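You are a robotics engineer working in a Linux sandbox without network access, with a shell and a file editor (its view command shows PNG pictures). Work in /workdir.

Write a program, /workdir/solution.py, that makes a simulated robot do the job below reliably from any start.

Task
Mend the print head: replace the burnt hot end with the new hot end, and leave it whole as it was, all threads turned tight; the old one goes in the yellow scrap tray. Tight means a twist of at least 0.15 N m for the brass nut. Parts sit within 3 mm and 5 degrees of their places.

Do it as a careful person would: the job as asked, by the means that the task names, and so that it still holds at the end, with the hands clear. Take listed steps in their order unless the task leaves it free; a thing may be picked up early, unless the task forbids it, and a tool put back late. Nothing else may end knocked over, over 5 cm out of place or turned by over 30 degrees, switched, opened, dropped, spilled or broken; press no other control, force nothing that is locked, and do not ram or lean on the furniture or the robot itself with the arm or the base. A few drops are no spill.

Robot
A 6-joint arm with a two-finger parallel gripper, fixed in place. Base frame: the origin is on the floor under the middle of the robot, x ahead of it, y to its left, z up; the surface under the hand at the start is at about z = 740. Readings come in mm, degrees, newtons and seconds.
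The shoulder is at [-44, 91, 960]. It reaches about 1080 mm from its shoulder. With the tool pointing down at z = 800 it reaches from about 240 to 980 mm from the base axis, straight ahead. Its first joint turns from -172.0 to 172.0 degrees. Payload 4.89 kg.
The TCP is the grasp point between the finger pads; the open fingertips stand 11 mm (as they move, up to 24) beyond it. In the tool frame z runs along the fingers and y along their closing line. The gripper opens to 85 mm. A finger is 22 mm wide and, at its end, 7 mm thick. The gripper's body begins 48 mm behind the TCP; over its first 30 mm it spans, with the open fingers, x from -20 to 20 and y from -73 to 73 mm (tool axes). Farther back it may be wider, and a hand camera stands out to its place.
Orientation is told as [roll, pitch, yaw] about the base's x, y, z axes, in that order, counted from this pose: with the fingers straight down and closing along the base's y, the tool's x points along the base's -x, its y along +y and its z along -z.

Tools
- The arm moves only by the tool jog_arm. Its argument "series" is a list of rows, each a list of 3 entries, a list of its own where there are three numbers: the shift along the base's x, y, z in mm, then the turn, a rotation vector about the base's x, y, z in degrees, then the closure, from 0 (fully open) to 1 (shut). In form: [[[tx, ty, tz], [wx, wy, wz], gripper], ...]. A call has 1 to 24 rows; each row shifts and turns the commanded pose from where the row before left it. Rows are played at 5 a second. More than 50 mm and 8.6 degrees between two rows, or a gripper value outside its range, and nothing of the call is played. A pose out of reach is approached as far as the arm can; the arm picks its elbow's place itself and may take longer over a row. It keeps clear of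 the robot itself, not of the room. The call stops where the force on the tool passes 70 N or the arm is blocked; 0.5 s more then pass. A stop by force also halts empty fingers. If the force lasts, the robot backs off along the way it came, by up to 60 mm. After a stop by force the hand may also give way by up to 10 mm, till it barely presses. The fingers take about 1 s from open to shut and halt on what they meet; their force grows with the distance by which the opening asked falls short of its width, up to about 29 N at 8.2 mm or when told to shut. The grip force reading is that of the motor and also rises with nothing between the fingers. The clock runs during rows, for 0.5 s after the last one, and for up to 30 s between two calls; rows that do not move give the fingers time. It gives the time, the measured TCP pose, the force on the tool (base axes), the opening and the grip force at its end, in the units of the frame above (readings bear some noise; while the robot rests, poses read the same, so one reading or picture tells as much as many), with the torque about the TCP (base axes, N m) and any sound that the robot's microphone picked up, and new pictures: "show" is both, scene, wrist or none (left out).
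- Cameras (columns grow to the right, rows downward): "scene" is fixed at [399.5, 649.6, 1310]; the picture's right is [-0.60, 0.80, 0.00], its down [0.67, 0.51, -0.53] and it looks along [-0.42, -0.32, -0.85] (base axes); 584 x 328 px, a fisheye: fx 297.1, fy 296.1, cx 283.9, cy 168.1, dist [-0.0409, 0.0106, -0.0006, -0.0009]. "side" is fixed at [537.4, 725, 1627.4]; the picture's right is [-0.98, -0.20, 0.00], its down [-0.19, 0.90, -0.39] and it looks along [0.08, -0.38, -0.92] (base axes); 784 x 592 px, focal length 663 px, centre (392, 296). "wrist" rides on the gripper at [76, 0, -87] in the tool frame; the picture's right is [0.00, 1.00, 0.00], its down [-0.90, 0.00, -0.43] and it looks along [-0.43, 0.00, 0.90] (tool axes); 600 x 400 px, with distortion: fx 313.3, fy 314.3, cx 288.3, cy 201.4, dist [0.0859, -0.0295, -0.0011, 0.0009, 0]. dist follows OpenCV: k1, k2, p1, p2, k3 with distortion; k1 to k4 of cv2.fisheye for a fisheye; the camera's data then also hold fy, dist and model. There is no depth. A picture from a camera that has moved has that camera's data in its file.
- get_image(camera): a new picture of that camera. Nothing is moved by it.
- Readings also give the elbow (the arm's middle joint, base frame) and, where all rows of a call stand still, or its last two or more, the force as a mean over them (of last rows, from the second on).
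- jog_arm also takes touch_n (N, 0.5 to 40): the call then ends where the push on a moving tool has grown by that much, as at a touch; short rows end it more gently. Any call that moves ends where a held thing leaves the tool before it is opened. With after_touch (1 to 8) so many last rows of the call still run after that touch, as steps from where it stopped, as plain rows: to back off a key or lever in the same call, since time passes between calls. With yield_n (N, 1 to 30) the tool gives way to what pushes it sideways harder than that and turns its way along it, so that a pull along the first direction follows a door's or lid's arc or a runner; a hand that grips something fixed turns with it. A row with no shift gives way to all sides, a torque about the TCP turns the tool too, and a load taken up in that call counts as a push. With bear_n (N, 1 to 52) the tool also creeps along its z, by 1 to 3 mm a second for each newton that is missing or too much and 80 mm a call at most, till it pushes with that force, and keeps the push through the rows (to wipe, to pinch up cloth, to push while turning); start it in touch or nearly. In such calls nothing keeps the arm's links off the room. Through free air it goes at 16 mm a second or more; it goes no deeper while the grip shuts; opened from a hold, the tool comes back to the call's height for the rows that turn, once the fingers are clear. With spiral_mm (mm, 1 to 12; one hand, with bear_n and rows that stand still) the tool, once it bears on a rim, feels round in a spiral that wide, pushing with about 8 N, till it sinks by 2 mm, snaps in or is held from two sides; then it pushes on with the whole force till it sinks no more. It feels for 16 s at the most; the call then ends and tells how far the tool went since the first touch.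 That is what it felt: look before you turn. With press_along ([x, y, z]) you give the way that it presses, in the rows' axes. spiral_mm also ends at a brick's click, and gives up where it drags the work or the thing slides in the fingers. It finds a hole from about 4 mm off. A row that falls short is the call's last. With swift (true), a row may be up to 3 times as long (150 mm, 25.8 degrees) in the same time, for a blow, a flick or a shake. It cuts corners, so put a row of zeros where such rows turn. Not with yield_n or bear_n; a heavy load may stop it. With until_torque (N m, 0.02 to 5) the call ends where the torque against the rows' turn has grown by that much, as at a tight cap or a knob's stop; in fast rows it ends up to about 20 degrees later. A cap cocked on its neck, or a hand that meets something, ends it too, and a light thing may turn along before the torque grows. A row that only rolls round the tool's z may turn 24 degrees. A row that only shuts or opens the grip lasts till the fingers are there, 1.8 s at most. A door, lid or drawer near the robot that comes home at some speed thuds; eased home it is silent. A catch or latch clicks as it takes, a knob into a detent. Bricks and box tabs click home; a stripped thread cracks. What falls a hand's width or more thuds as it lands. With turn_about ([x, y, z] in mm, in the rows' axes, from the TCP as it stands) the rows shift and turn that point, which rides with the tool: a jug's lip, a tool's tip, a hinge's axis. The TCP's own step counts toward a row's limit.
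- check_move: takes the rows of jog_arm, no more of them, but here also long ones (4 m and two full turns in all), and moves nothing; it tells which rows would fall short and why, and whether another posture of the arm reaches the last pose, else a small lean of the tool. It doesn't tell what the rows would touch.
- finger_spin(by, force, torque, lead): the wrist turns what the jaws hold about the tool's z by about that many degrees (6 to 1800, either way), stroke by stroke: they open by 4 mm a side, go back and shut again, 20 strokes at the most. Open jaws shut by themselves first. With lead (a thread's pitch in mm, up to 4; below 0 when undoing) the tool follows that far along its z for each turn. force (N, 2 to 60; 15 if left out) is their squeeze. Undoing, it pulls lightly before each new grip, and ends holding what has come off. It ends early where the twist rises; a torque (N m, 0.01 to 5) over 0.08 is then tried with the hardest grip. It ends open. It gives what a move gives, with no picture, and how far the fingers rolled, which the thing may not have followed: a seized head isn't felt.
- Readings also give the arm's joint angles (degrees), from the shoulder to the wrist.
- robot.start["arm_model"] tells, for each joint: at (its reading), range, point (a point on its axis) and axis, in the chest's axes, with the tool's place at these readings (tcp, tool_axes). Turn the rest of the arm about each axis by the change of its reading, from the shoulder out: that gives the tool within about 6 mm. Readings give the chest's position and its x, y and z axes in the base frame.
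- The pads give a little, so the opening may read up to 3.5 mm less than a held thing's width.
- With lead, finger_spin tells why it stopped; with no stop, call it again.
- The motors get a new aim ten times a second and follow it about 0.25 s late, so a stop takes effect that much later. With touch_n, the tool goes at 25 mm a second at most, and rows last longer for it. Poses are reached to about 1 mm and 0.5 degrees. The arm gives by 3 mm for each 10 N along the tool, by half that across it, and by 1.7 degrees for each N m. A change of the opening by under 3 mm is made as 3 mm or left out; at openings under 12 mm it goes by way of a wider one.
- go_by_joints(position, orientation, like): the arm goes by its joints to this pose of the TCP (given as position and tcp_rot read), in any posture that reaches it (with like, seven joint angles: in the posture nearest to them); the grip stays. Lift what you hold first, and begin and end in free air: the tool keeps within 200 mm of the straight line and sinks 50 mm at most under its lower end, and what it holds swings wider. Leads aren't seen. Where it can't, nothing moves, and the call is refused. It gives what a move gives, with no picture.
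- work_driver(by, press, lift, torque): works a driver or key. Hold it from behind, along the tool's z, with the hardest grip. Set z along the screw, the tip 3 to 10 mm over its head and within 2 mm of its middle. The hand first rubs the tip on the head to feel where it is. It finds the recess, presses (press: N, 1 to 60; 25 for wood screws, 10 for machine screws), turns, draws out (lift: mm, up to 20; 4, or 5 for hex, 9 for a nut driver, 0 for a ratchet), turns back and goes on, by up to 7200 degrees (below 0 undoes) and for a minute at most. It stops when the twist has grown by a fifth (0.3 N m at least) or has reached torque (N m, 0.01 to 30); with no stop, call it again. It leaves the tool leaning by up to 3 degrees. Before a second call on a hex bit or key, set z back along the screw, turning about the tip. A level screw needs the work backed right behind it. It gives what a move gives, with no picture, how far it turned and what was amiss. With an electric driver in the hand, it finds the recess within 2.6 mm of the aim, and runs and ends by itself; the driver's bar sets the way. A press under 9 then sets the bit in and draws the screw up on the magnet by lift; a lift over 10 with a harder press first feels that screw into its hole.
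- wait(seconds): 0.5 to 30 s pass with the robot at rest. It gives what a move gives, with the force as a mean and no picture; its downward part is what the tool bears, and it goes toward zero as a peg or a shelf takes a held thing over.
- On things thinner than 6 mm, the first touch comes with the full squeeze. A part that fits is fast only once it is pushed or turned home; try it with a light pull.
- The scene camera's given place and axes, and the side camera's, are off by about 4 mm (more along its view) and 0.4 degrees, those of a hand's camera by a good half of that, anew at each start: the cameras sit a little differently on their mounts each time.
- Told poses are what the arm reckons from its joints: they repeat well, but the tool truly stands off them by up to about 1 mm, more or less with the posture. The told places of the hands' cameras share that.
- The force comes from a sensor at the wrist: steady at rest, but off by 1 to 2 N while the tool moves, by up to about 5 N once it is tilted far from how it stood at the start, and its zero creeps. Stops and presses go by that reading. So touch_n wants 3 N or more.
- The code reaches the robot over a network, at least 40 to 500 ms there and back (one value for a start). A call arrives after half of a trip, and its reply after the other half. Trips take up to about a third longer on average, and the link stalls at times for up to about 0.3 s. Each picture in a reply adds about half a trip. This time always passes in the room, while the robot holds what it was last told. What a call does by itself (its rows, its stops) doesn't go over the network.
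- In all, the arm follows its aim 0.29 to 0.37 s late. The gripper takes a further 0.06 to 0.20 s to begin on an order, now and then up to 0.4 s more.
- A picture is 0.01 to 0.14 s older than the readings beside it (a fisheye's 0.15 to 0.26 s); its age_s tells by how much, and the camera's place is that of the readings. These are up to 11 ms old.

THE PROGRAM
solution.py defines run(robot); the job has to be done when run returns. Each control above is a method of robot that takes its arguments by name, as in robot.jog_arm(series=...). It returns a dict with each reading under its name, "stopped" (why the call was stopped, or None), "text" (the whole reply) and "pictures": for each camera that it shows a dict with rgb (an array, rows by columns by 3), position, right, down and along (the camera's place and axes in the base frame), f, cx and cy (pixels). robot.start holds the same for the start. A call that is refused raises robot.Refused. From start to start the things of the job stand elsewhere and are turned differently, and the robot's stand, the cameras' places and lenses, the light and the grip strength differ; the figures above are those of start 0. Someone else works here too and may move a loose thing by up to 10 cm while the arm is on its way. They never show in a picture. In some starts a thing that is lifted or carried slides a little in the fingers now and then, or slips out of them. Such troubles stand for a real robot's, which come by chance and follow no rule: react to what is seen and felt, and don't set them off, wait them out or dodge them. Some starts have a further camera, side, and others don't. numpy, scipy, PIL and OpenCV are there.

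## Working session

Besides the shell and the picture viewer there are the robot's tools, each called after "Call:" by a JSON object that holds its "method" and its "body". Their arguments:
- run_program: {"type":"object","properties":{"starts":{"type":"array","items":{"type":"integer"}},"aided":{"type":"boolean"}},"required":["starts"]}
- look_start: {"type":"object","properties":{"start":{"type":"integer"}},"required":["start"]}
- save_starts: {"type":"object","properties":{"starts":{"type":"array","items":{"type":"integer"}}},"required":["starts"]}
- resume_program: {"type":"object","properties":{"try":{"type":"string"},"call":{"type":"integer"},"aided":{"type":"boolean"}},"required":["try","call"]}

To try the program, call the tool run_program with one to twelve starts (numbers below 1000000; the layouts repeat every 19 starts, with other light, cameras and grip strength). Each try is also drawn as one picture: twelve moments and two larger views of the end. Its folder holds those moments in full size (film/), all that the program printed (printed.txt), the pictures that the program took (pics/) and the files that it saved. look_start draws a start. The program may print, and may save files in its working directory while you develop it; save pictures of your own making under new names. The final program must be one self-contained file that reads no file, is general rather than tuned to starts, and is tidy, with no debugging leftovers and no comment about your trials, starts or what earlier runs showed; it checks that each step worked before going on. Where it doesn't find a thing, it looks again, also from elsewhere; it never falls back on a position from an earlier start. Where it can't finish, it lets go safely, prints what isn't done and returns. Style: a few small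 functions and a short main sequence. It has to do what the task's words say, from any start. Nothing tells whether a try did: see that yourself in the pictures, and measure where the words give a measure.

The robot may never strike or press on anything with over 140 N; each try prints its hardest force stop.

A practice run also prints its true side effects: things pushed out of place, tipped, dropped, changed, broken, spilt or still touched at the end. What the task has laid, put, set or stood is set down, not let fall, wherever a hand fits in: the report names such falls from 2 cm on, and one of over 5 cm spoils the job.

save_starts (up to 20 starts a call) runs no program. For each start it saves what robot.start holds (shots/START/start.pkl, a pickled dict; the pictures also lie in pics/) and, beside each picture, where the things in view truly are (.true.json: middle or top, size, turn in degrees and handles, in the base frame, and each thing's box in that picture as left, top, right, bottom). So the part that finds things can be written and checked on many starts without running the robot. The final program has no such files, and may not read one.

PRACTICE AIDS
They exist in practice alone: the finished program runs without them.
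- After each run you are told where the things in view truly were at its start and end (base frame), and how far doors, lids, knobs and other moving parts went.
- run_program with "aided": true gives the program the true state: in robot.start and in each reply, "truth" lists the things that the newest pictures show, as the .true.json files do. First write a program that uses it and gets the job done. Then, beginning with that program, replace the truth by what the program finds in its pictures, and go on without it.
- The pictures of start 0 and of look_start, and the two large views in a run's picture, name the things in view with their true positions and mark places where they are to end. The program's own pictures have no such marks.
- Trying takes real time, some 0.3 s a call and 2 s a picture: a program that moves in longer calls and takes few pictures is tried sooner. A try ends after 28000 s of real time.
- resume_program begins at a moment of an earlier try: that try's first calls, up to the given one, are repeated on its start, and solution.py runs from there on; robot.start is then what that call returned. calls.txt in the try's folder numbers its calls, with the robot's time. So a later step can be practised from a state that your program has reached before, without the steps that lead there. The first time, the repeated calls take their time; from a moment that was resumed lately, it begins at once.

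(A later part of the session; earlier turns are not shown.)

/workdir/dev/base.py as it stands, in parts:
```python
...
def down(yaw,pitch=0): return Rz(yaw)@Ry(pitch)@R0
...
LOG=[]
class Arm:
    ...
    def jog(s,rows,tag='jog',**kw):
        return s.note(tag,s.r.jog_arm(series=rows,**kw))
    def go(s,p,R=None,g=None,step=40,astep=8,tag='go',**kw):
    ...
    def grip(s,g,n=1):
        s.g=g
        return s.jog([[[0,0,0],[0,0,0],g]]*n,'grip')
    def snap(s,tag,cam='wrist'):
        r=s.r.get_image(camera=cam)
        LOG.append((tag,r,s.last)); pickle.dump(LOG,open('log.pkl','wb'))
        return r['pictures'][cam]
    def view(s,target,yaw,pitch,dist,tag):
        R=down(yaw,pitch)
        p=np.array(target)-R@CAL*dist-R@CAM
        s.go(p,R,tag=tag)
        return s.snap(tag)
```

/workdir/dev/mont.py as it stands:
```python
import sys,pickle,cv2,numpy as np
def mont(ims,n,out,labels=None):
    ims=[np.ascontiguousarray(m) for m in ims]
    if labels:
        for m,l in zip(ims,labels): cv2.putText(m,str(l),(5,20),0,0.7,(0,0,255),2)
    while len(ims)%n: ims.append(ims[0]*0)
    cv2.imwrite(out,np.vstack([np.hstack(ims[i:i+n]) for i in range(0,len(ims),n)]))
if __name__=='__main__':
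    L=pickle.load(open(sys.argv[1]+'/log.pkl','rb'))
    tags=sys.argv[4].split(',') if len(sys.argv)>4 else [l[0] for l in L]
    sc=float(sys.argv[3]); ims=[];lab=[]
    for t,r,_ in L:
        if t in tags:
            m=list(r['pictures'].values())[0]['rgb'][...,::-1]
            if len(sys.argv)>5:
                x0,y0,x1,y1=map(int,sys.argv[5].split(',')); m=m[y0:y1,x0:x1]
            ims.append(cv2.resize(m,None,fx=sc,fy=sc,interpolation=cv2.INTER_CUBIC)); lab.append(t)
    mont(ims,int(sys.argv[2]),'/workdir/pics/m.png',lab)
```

```bash
cd /workdir; head -32 runs/004_start0/printed.txt | cut -c1-200; python3 dev/mont.py runs/004_start0 3 2 B-71_0,B-71_-20,B19_0,B19_20,B109_0,B109_-20,B150_-20,B190_-20,B190_0 140,50,440,350; cp pics/m.png pics/m2.png;  python3 dev/mont.py runs/004_start0 3 2 S109_0,S109_-30,S150_-30,S190_-30,S19_0,S19_20,nonut19,shr_held,shr_free 140,70,440,370
```

```text
go t 282.3 p [560.3, 374.5, 888.8] rot [-1.4, -0.2, 178.9] F [-0.3, -0.2, -0.4] T [0.02, -0.03, 0.0] w 25.0 ff 28.7 stop None
     TRUE {'name': 'brass nut', 'centre': [561.0, 375.0, 870.0], 'yaw': -95.0, 'tilt': 3, 'foot_top_z': [863.0, 878.0]}
go t 287.1 p [640.1, 480.9, 891.4] rot [0.2, -0.2, 19.3] F [0.0, -0.1, -0.4] T [-0.01, 0.0, 0.03] w 25.0 ff 28.6 stop None
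     TRUE {'name': 'brass nut', 'centre': [640.0, 481.0, 873.0], 'yaw': 105.0, 'tilt': 1, 'foot_top_z': [865.0, 880.0]}
go t 288.5 p [640.6, 479.6, 774.5] rot [-0.3, 0.0, 18.9] F [-0.5, 0.1, -0.3] T [-0.02, -0.07, 0.02] w 25.0 ff 29.0 stop None
touch t 290.6 p [640.4, 479.6, 765.6] rot [-0.2, 0.1, 18.8] F [-0.3, 0.0, 0.6] T [-0.01, -0.07, 0.02] w 25.0 ff 29.2 stop stopped in row 8: the force on the tool changed by as much as was asked; the c
grip t 291.9 p [640.4, 479.6, 765.7] rot [-0.2, 0.1, 18.8] F [-0.1, 0.3, 0.5] T [-0.06, 0.0, 0.03] w 41.6 ff 0.1 stop None
go t 293.1 p [640.2, 479.6, 825.4] rot [-0.2, 0.1, 18.8] F [-0.1, 0.2, -0.5] T [-0.06, 0.02, 0.01] w 41.6 ff 0.1 stop None
     TRUE {'name': 'brass nut', 'centre': [640.0, 479.0, 747.0], 'yaw': 104.0, 'tilt': 0, 'foot_top_z': [740.0, 754.0]}
go t 295.0 p [640.2, 479.6, 900.1] rot [-0.2, 0.2, 18.8] F [-0.4, 0.2, -0.7] T [-0.04, -0.06, 0.01] w 85.1 ff 0.1 stop None
nonut19 t 296.7 p [573.5, 334.4, 870.4] rot [0.1, 0.0, 18.9] F [-0.1, 0.3, 0.3] T [-0.07, 0.0, 0.01] w 85.1 ff 0.1 stop None
nonut109 t 300.0 p [575.8, 331.7, 870.5] rot [0.2, 0.0, 109.1] F [0.1, 0.8, 0.0] T [-0.14, 0.03, 0.01] w 85.1 ff 0.1 stop None
go t 301.7 p [575.6, 334.1, 870.6] rot [-0.3, -0.1, 109.1] F [0.0, 0.1, 0.0] T [-0.02, 0.01, 0.01] w 54.4 ff 0.0 stop None
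go t 302.9 p [574.6, 333.6, 825.8] rot [0.1, 0.0, 109.1] F [-0.1, 0.2, 0.2] T [-0.07, -0.02, 0.02] w 54.4 ff 0.0 stop None
grip t 305.0 p [574.5, 333.5, 825.8] rot [0.1, 0.0, 109.1] F [-0.4, -0.4, 0.1] T [0.01, -0.08, 0.01] w 41.9 ff 28.1 stop None
go t 306.8 p [575.2, 333.8, 835.8] rot [0.1, 0.0, 109.1] F [0.5, -0.2, -0.9] T [-0.01, 0.08, 0.01] w 41.9 ff 28.0 stop None
     TRUE {'name': 'fan shroud', 'centre': [575.0, 335.0, 806.0], 'yaw': 109.0, 'tilt': 0, 'foot_top_z': [789.0, 822.0]}
go t 308.7 p [574.7, 333.8, 885.8] rot [0.1, 0.0, 109.1] F [0.0, -0.5, -0.5] T [0.05, 0.01, 0.03] w 41.9 ff 28.4 stop None
     TRUE {'name': 'fan shroud', 'centre': [575.0, 335.0, 856.0], 'yaw': 109.0, 'tilt': 0, 'foot_top_z': [839.0, 872.0]}
go t 310.4 p [705.1, 389.9, 889.5] rot [0.2, 0.0, 109.1] F [-0.2, -0.3, -0.7] T [0.04, -0.03, 0.02] w 41.9 ff 28.9 stop None
     TRUE {'name': 'fan shroud', 'centre': [705.0, 391.0, 859.0], 'yaw': 109.0, 'tilt': 0, 'foot_top_z': [843.0, 876.0]}
go t 311.8 p [705.4, 390.2, 797.6] rot [0.1, 0.0, 109.1] F [0.1, 0.1, 0.1] T [-0.04, 0.0, 0.01] w 41.9 ff 28.7 stop None
touch t 314.1 p [705.1, 389.8, 786.8] rot [0.1, 0.0, 109.1] F [0.0, 0.0, 0.9] T [-0.02, -0.03, 0.03] w 41.9 ff 27.8 stop stopped in row 9: the force on the tool changed by as much as was asked; the co
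grip t 315.4 p [705.1, 389.8, 786.8] rot [0.1, 0.0, 109.1] F [0.1, 0.3, 0.1] T [-0.05, 0.02, 0.03] w 60.2 ff 0.1 stop None
go t 316.6 p [705.1, 389.7, 846.3] rot [0.1, 0.0, 109.1] F [-0.1, 0.1, -0.4] T [-0.03, 0.0, 0.02] w 60.2 ff 0.0 stop None
     TRUE {'name': 'fan shroud', 'centre': [705.0, 391.0, 756.0], 'yaw': 109.0, 'tilt': 0, 'foot_top_z': [740.0, 773.0]}
go t 317.8 p [705.2, 389.9, 900.9] rot [0.0, 0.0, 109.1] F [-0.2, 0.1, -1.1] T [-0.04, -0.03, 0.02] w 84.8 ff 0.0 stop None
S109_0 t 318.9 p [704.1, 392.5, 830.8] rot [0.1, 0.0, 109.1] F [-0.3, 0.0, 0.2] T [-0.02, -0.05, 0.01] w 84.8 ff 0.0 stop None
S109_-30 t 320.6 p [715.2, 361.0, 823.6] rot [0.1, -30.0, 109.0] F [0.7, -0.9, 1.2] T [0.04, 0.09, 0.02] w 84.8 ff 0.2 stop None
S150_-30 t 322.6 p [730.9, 375.2, 823.7] rot [0.0, -30.0, 149.6] F [0.1, -1.4, 1.9] T [0.06, -0.12, -0.05] w 84.8 ff 0.1 stop None
S190_-30 t 324.7 p [737.0, 392.9, 827.1] rot [-0.2, -29.8, -169.8] F [-0.1, -0.6, 1.5] T [0.05, -0.13, -0.01] w 84.8 ff 0.2 stop None
S19_0 t 329.9 p [707.7, 393.1, 828.1] rot [0.1, -0.2, 18.7] F [0.2, -0.1, -0.1] T [-0.01, 0.04, 0.0] w 84.8 ff 0.0 stop None
```

View /workdir/pics/m2.png

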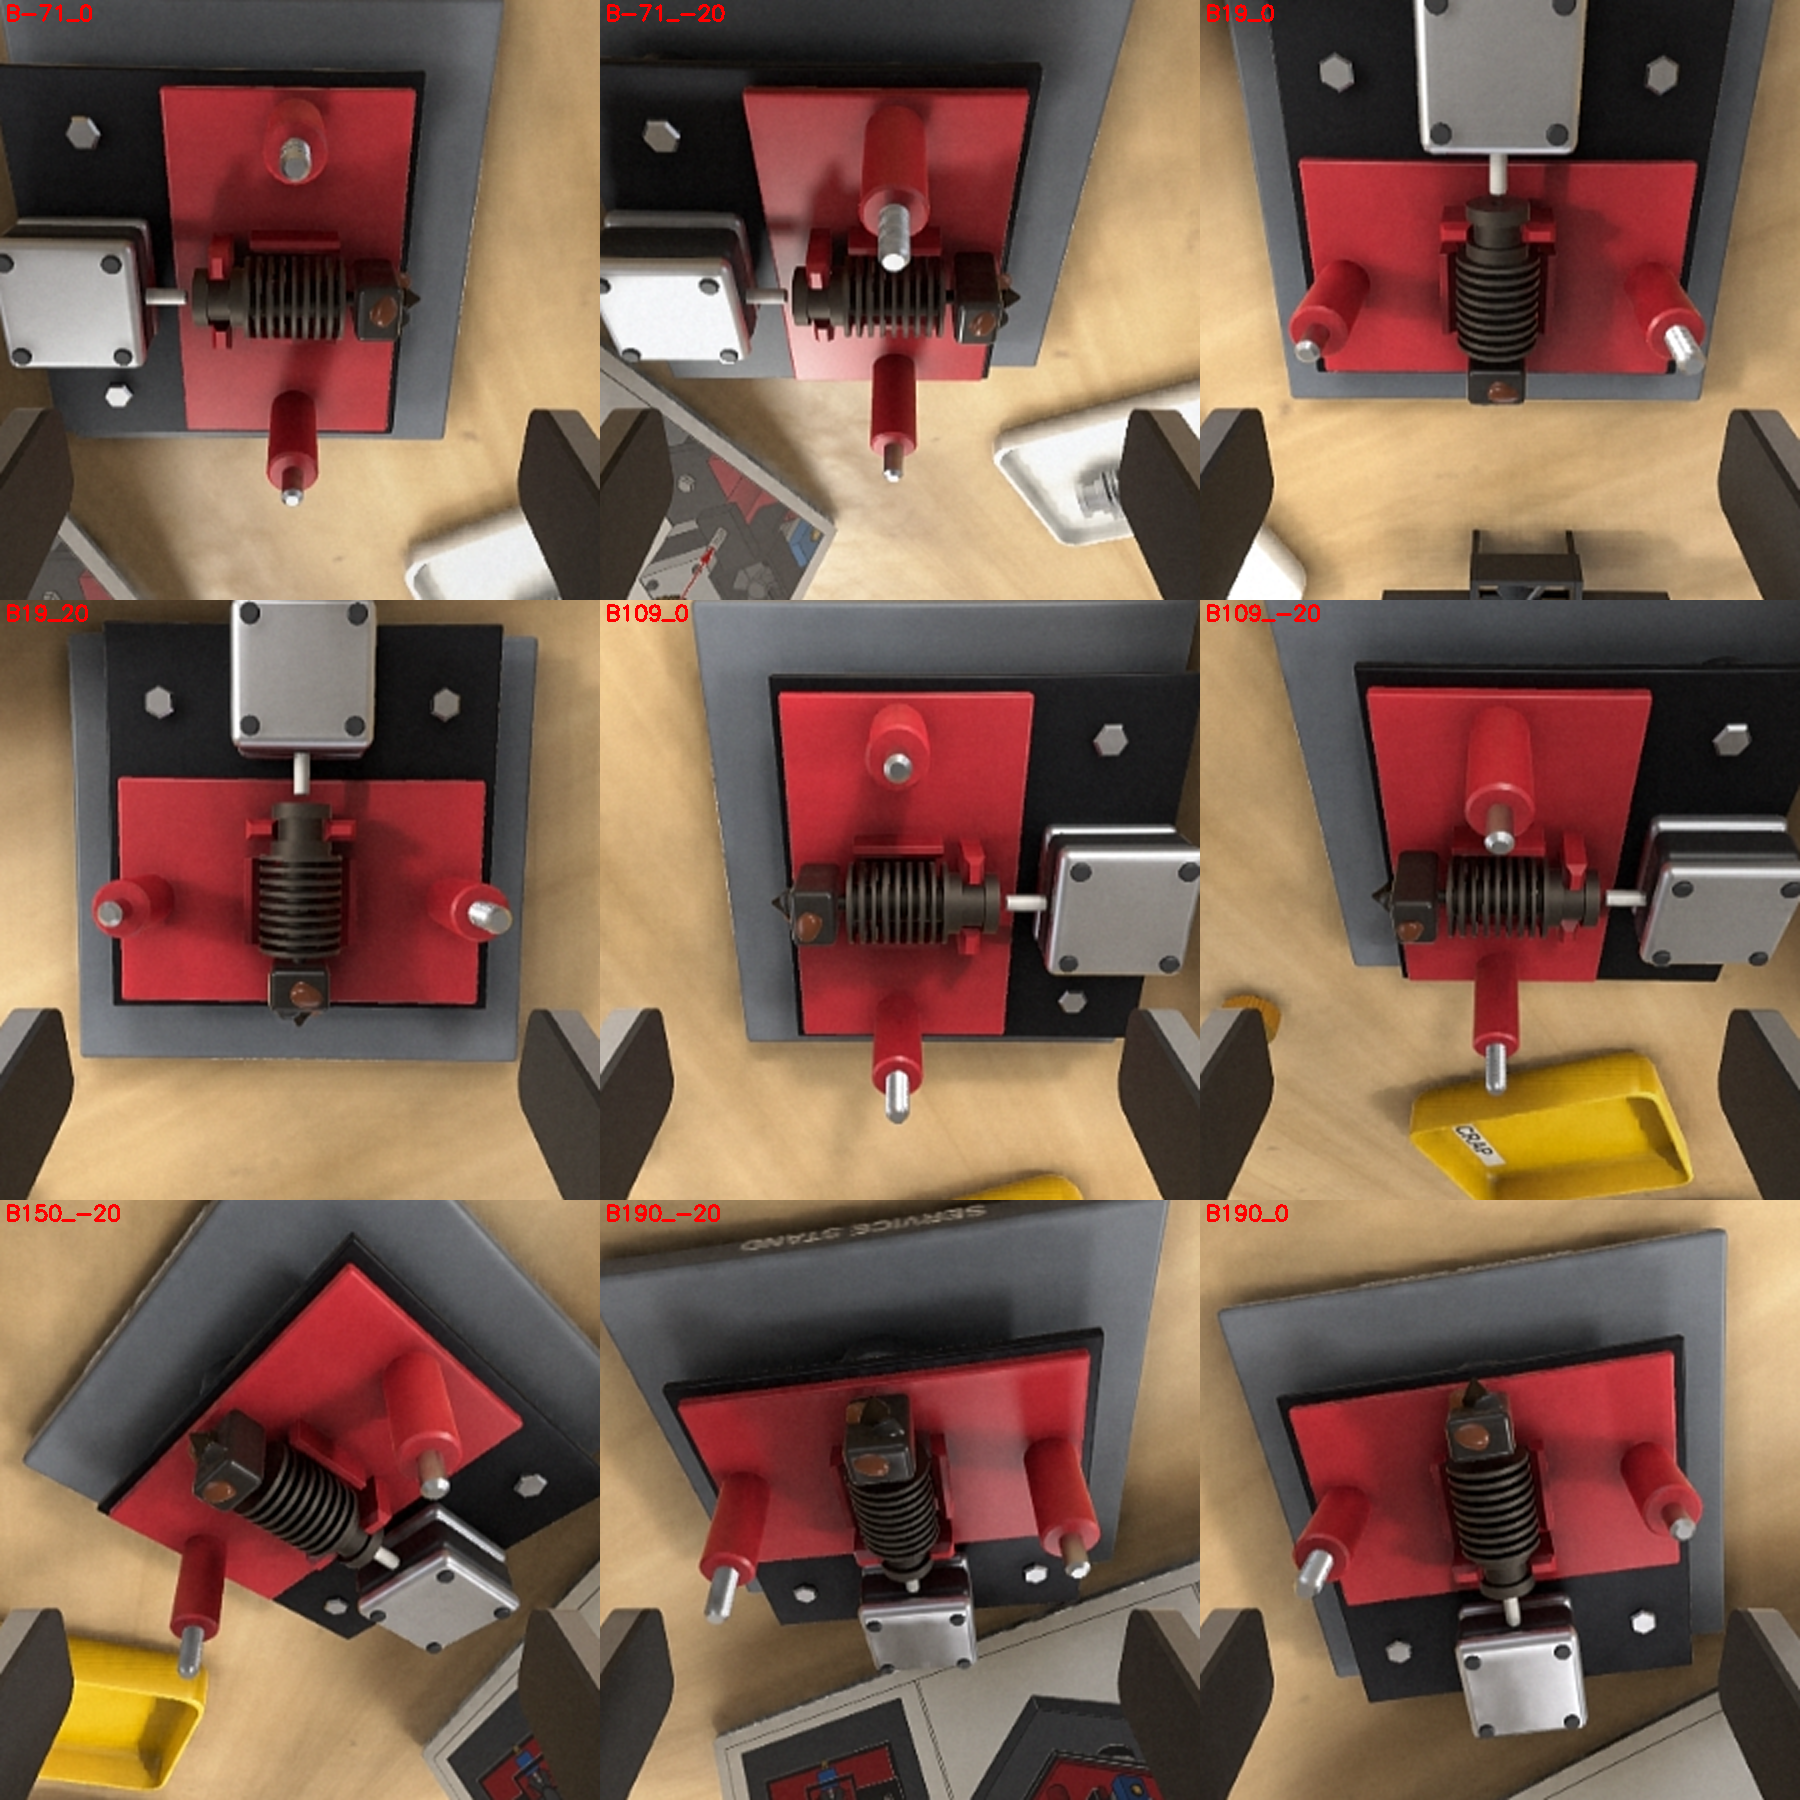

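View /workdir/pics/m.png

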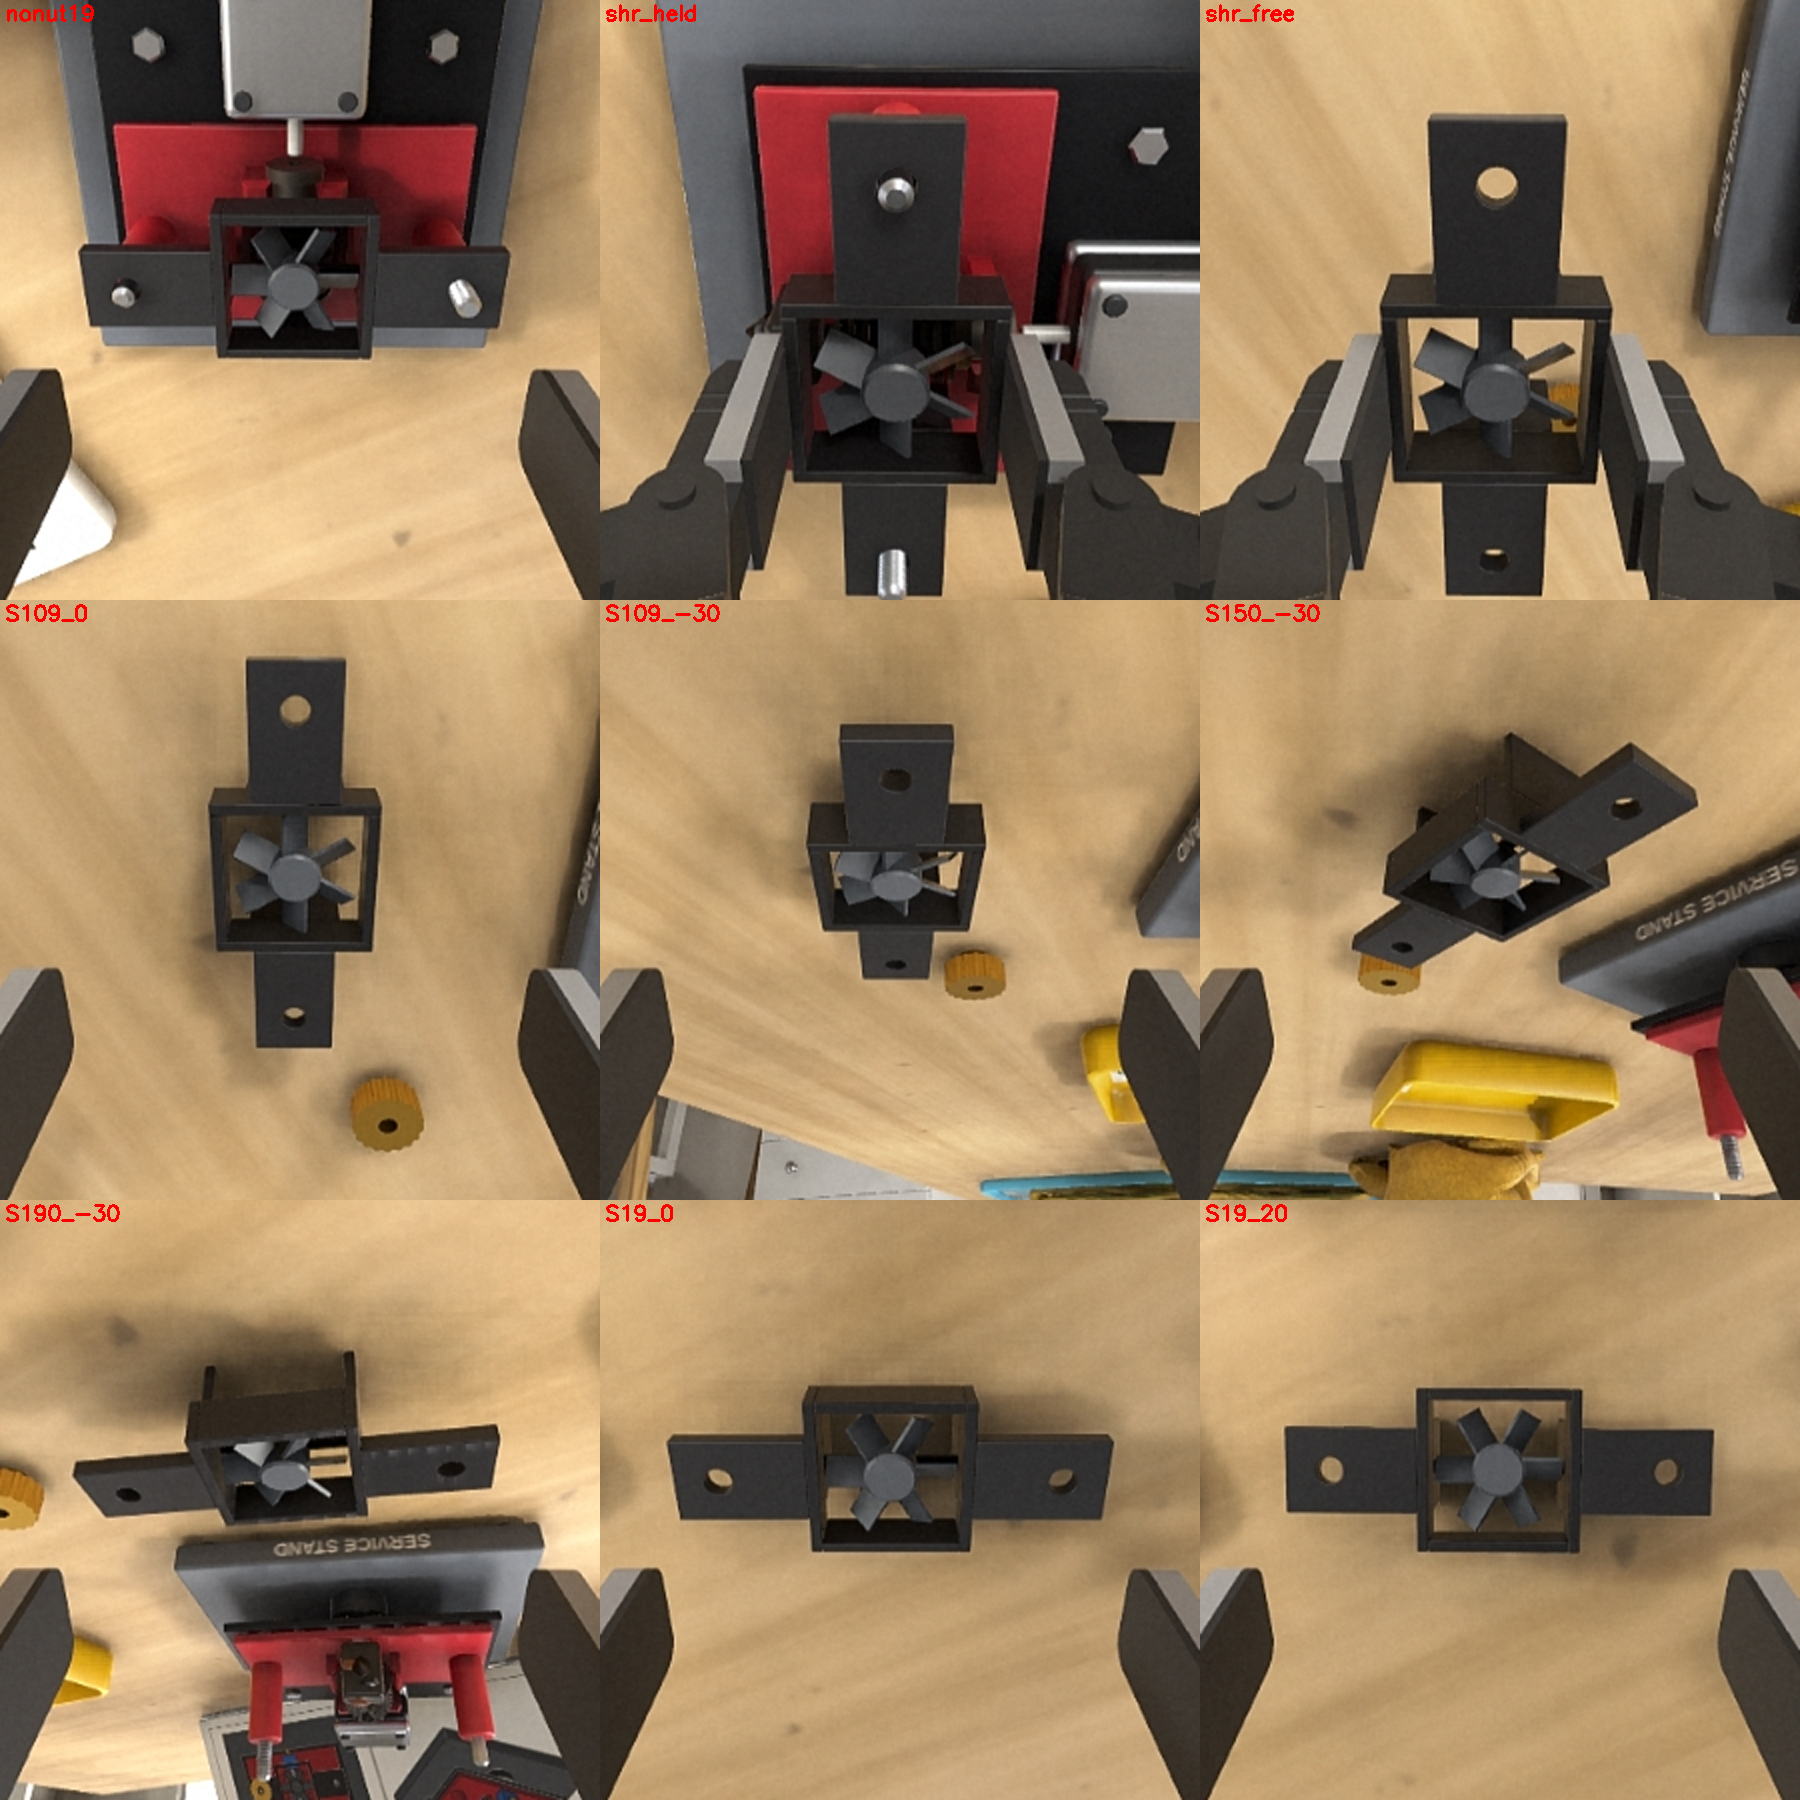

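```bash
cd /workdir; python3 -c "
import pickle
for t,r,l in pickle.load(open('runs/004_start0/log.pkl','rb')):
    print(t,[x['centre'] for x in r['truth'] if x['name']=='leaflet'])
"; tail -2 runs/004_start0/calls.txt;  cat dev/base.py > solution.py; cat >> solution.py <<'EOF'
def tr(*names):
    for t in LOG[-1][1]['truth']:
        if any(n in t['name'] for n in names): print('     TRUE',{k:v for k,v in t.items() if k in('name','centre','yaw','tilt','foot_top_z')})
def W(w): return 1-w/85
def run(robot):
    a=Arm(robot); a.g=0
    H=np.array([575,334.5,795.])
    a.go([575,334.5,870],down(19),g=W(36))
    a.go([575,334.5,840],down(19)); a.snap('b_above')
    a.go([575,334.5,815],down(19))
    a.jog([[[0,0,-2],[0,0,0],a.g]]*8,'touch',touch_n=4)
    a.go([575,334.5,808.5],down(19)); a.snap('b_at')
    a.grip(1); a.snap('b_held')
    a.go(a.p+[0,0,10],step=2); a.snap('b_10'); tr('burnt')
    a.go(a.p+[0,0,70],step=10); a.snap('b_80'); tr('burnt')
    a.go([472,534,880],down(40)); a.snap('b_free'); tr('burnt')
    a.go([472,534,785])
    a.jog([[[0,0,-2],[0,0,0],1]]*14,'touch',touch_n=4)
    a.grip(W(40)); a.go(a.p+[0,0,60]); a.snap('b_down'); tr('burnt')
    a.go([500,480,900],g=0)
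    for y,p in ((-71,0),(-71,-20),(19,0),(109,0),(109,-20),(150,-20),(190,-20),(190,0)):
        a.view(H-[0,0,10],y,p,160,f'E{y}_{p}')
    a.go([650,300,880],down(47))
    v=np.array([np.cos(np.radians(47)),np.sin(np.radians(47)),0])
    N=np.array([740,220,0])-3.5*v
    a.go(N+[0,0,840],down(47),g=W(40)); a.snap('n_above')
    a.go(N+[0,0,776.5],down(47)); a.snap('n_at')
    a.grip(1); a.snap('n_held'); tr('new')
    a.go(a.p+[0,0,90]); a.snap('n_up'); tr('new')
    a.go([575,334.5,860],down(19)); a.snap('n_over'); tr('new')
    a.go([575,334.5,830],down(19)); a.snap('n_over2'); tr('new')
    a.jog([[[0,0,-1.5],[0,0,0],1]]*18,'touch',touch_n=5); a.snap('n_in'); tr('new')
    a.grip(W(36)); a.go(a.p+[0,0,60]); a.snap('n_down'); tr('new')
    a.grip(0)
    for y,p in ((19,0),(109,0),(109,-20)):
        a.view(H-[0,0,10],y,p,160,f'N{y}_{p}')
EOF
```

```text
nutup [[398.0, 182.0, 873.0]]
nutheld [[398.0, 182.0, 873.0]]
nutdown [[398.0, 182.0, 873.0]]
nonut19 [[398.0, 182.0, 873.0]]
nonut109 [[398.0, 182.0, 873.0]]
shr_at [[398.0, 182.0, 873.0]]
shr_held [[398.0, 182.0, 873.0]]
shr_10 [[398.0, 182.0, 873.0]]
shr_60 [[398.0, 182.0, 873.0]]
shr_free [[398.0, 182.0, 873.0]]
shr_down [[398.0, 182.0, 873.0]]
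S109_0 [[398.0, 182.0, 873.0]]
S109_-30 [[398.0, 182.0, 873.0]]
S150_-30 [[398.0, 182.0, 873.0]]
S190_-30 [[398.0, 182.0, 873.0]]
S19_0 [[400.0, 183.0, 873.0]]
S19_20 [[400.0, 183.0, 873.0]]
S-71_0 [[400.0, 183.0, 873.0]]
B-71_0 [[400.0, 183.0, 873.0]]
B-71_-20 [[400.0, 183.0, 873.0]]
B19_0 [[400.0, 183.0, 873.0]]
B19_20 [[400.0, 183.0, 873.0]]
B109_0 [[400.0, 183.0, 873.0]]
B109_-20 [[400.0, 183.0, 873.0]]
B150_-20 [[400.0, 183.0, 873.0]]
B190_-20 [[400.0, 183.0, 873.0]]
B190_0 [[400.0, 183.0, 873.0]]
131 353.9 s jog_arm
132 353.9 s get_image
```

Call:
{"method": "resume_program", "body": {"try": "004_start0", "call": 132, "aided": true}}

```text
start 0: the program ran to its end; ended at 426 s after 62 calls; force stops 0; side effects: none; picture: runs/005_start0/film.png
truly, at the start (base frame, mm): spare print head middle [563.0, 331.0, 780.0], turned 109.0 degrees; new hot end middle [740.0, 220.0, 755.0], turned 137.0 degrees; fan shroud middle [575.0, 334.0, 795.0], turned 109.0 degrees; brass nut middle [561.0, 375.0, 819.0], turned 109.0 degrees; burnt hot end middle [578.0, 336.0, 787.0], turned 109.0 degrees; yellow scrap tray top [472.0, 534.0, 744.0], turned 130.0 degrees; yellow scrap tray middle [472.0, 534.0, 752.0], turned 130.0 degrees; yellow t-shirt middle [266.0, 693.0, 771.0], its own corners (two of the hem, then the upper outer ends) [[223.0, 689.0, 742.0], [272.0, 723.0, 741.0], [305.0, 777.0, 741.0], [259.0, 634.0, 741.0]], the middle of its top edge [317.0, 722.0, 762.0], 20% lying open; leaflet middle [398.0, 182.0, 873.0], turned 136.0 degrees
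truly, at the end (base frame, mm): spare print head middle [563.0, 331.0, 780.0], turned 109.0 degrees; new hot end middle [579.0, 336.0, 787.0], turned 109.0 degrees; fan shroud middle [705.0, 391.0, 756.0], turned 109.0 degrees; brass nut middle [640.0, 479.0, 747.0], turned 104.0 degrees; burnt hot end middle [475.0, 536.0, 755.0], turned 130.0 degrees; yellow scrap tray top [472.0, 534.0, 744.0], turned 130.0 degrees; spares tray middle [746.0, 226.0, 746.0], turned 137.0 degrees; leaflet middle [400.0, 183.0, 873.0], turned 136.0 degrees; yellow scrap tray middle [472.0, 534.0, 752.0], turned 130.0 degrees
0 stop None
go t 404.0 p [737.6, 217.1, 840.8] rot [-0.1, 0.4, 46.9] F [-0.3, 0.5, 0.1] T [-0.1, -0.05, 0.02] w 40.0 ff 0.0 stop None
go t 405.2 p [737.6, 217.1, 776.5] rot [-0.2, -0.1, 46.9] F [0.5, 0.0, 0.5] T [0.0, 0.07, 0.02] w 40.0 ff 0.0 stop None
grip t 406.9 p [737.7, 217.1, 776.4] rot [0.0, -0.2, 46.9] F [-0.7, -0.5, 0.0] T [0.06, -0.1, 0.0] w 22.1 ff 29.3 stop None
     TRUE {'name': 'new hot end', 'centre': [740.0, 220.0, 755.0], 'yaw': 137.0, 'tilt': 0, 'foot_top_z': [744.0, 766.0]}
go t 408.3 p [737.5, 217.2, 866.6] rot [0.1, -0.2, 46.9] F [0.0, -0.1, -1.1] T [-0.01, 0.0, 0.01] w 22.1 ff 28.2 stop None
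     TRUE {'name': 'new hot end', 'centre': [740.0, 220.0, 845.0], 'yaw': 137.0, 'tilt': 0, 'foot_top_z': [834.0, 856.0]}
go t 410.4 p [574.8, 335.1, 860.0] rot [-0.2, -0.1, 19.2] F [-0.3, 0.3, -0.8] T [-0.05, -0.05, -0.01] w 22.1 ff 28.7 stop None
     TRUE {'name': 'new hot end', 'centre': [578.0, 336.0, 839.0], 'yaw': 109.0, 'tilt': 0, 'foot_top_z': [827.0, 850.0]}
go t 411.4 p [575.4, 334.6, 830.1] rot [0.2, 0.2, 18.9] F [-0.4, -0.3, -0.4] T [0.03, -0.05, 0.02] w 22.1 ff 29.3 stop None
     TRUE {'name': 'new hot end', 'centre': [578.0, 335.0, 808.0], 'yaw': 109.0, 'tilt': 1, 'foot_top_z': [797.0, 820.0]}
touch t 415.5 p [575.6, 334.6, 809.0] rot [0.1, 0.2, 18.9] F [0.1, -0.1, -0.1] T [-0.02, 0.01, 0.03] w 22.1 ff 28.6 stop stopped in row 17: the force on the tool changed by as much as was asked; the commanded pose now lies on the row's line, as far along as the tool got
     TRUE {'name': 'new hot end', 'centre': [579.0, 336.0, 788.0], 'yaw': 109.0, 'tilt': 0, 'foot_top_z': [776.0, 799.0]}
grip t 416.9 p [575.6, 334.6, 809.0] rot [0.1, 0.3, 18.9] F [0.1, 0.0, -0.4] T [-0.02, 0.0, 0.03] w 35.5 ff 0.0 stop None
go t 418.1 p [575.4, 334.6, 868.3] rot [0.1, 0.2, 18.9] F [0.3, 0.7, -0.5] T [-0.12, 0.05, 0.0] w 35.5 ff 0.0 stop None
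     TRUE {'name': 'new hot end', 'centre': [579.0, 336.0, 787.0], 'yaw': 109.0, 'tilt': 0, 'foot_top_z': [776.0, 798.0]}
grip t 419.9 p [575.3, 334.6, 868.8] rot [0.1, 0.3, 18.9] F [0.0, 0.5, -0.7] T [-0.1, 0.0, 0.0] w 85.1 ff 0.1 stop None
N19_0 t 420.9 p [581.6, 337.0, 842.9] rot [0.3, -0.1, 18.9] F [0.0, -0.4, 0.4] T [0.04, -0.01, 0.04] w 85.1 ff 0.0 stop None
N109_0 t 424.1 p [573.4, 340.6, 842.4] rot [-0.2, -0.2, 109.0] F [0.6, 0.3, -0.6] T [-0.06, 0.09, 0.02] w 85.1 ff 0.1 stop None
N109_-20 t 425.7 p [578.6, 322.7, 841.1] rot [-0.3, -19.9, 109.1] F [0.4, -0.4, 0.4] T [0.04, 0.07, 0.02] w 85.1 ff 0.1 stop None
```

```bash
cd /workdir; head -18 runs/005_start0/printed.txt | cut -c1-200; python3 dev/mont.py runs/005_start0 3 2 E-71_0,E-71_-20,E19_0,E109_0,E109_-20,E190_-20,N19_0,N109_0,N109_-20 140,50,440,350; cp pics/m.png pics/m2.png;  python3 dev/mont.py runs/005_start0 3 2 b_at,b_held,b_80,b_free,b_down,n_held,n_up,n_over2,n_in 140,100,440,400
```

```text
go t 359.1 p [573.8, 333.9, 869.4] rot [-0.3, -0.3, 19.0] F [-0.1, -0.3, -0.8] T [0.03, -0.01, 0.01] w 35.8 ff 0.0 stop None
go t 360.0 p [575.5, 334.3, 840.0] rot [0.2, 0.1, 19.0] F [-0.1, -0.1, -0.1] T [-0.01, 0.0, 0.03] w 35.8 ff 0.0 stop None
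go t 361.1 p [575.2, 334.0, 814.8] rot [0.2, 0.2, 19.0] F [0.0, -0.1, 0.3] T [-0.02, -0.01, 0.0] w 35.8 ff 0.1 stop None
touch t 363.7 p [575.1, 334.2, 800.9] rot [0.3, 0.1, 19.0] F [-0.1, -0.1, 0.8] T [-0.03, -0.03, 0.03] w 35.8 ff 0.0 stop stopped in row 8: the force on the tool changed by as much as was asked; the co
go t 364.6 p [575.0, 334.3, 808.0] rot [-0.3, -0.1, 19.0] F [0.1, 0.1, 0.0] T [-0.05, 0.03, 0.02] w 35.8 ff 0.0 stop None
grip t 366.1 p [574.8, 334.7, 809.4] rot [0.0, 0.0, 18.9] F [-1.2, 0.0, 3.3] T [-0.02, -0.06, -0.01] w 21.8 ff 28.5 stop None
go t 367.9 p [574.8, 334.6, 818.2] rot [-0.3, 0.0, 19.0] F [-0.1, -0.1, -0.9] T [0.03, 0.02, 0.0] w 21.8 ff 28.9 stop None
     TRUE {'name': 'burnt hot end', 'centre': [578.0, 336.0, 796.0], 'yaw': 109.0, 'tilt': 0, 'foot_top_z': [785.0, 807.0]}
go t 370.1 p [574.8, 334.7, 888.5] rot [-0.3, -0.1, 19.0] F [-0.1, -0.4, -0.9] T [0.04, -0.02, 0.01] w 21.8 ff 29.4 stop None
     TRUE {'name': 'burnt hot end', 'centre': [578.0, 336.0, 866.0], 'yaw': 109.0, 'tilt': 0, 'foot_top_z': [855.0, 877.0]}
go t 372.2 p [472.2, 534.3, 880.1] rot [-0.1, 0.1, 40.1] F [0.1, -0.4, -0.5] T [0.06, 0.01, 0.01] w 21.8 ff 29.1 stop None
     TRUE {'name': 'burnt hot end', 'centre': [475.0, 536.0, 858.0], 'yaw': 130.0, 'tilt': 0, 'foot_top_z': [847.0, 869.0]}
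go t 373.6 p [472.2, 534.0, 785.1] rot [0.0, 0.0, 40.1] F [0.0, -0.1, -0.6] T [-0.02, 0.02, 0.03] w 21.8 ff 28.6 stop None
touch t 375.6 p [472.2, 534.4, 777.4] rot [0.0, 0.1, 40.1] F [0.0, 0.4, 0.3] T [-0.06, -0.02, 0.02] w 21.8 ff 28.7 stop stopped in row 7: the force on the tool changed by as much as was asked; the com
grip t 376.9 p [472.2, 534.3, 777.4] rot [0.0, 0.1, 40.1] F [-0.1, 0.3, 0.1] T [-0.08, -0.02, 0.02] w 40.6 ff 0.0 stop None
go t 378.0 p [471.5, 533.7, 837.2] rot [0.0, 0.0, 40.1] F [-0.4, 0.3, -0.5] T [-0.08, -0.05, -0.01] w 40.6 ff 0.0 stop None
     TRUE {'name': 'burnt hot end', 'centre': [475.0, 536.0, 755.0], 'yaw': 130.0, 'tilt': 0, 'foot_top_z': [744.0, 766.0]}
go t 379.4 p [500.1, 479.9, 899.9] rot [0.0, 0.0, 40.1] F [-0.1, -0.2, -0.6] T [0.0, 0.0, 0.0] w 84.8 ff 0.0 stop None
```

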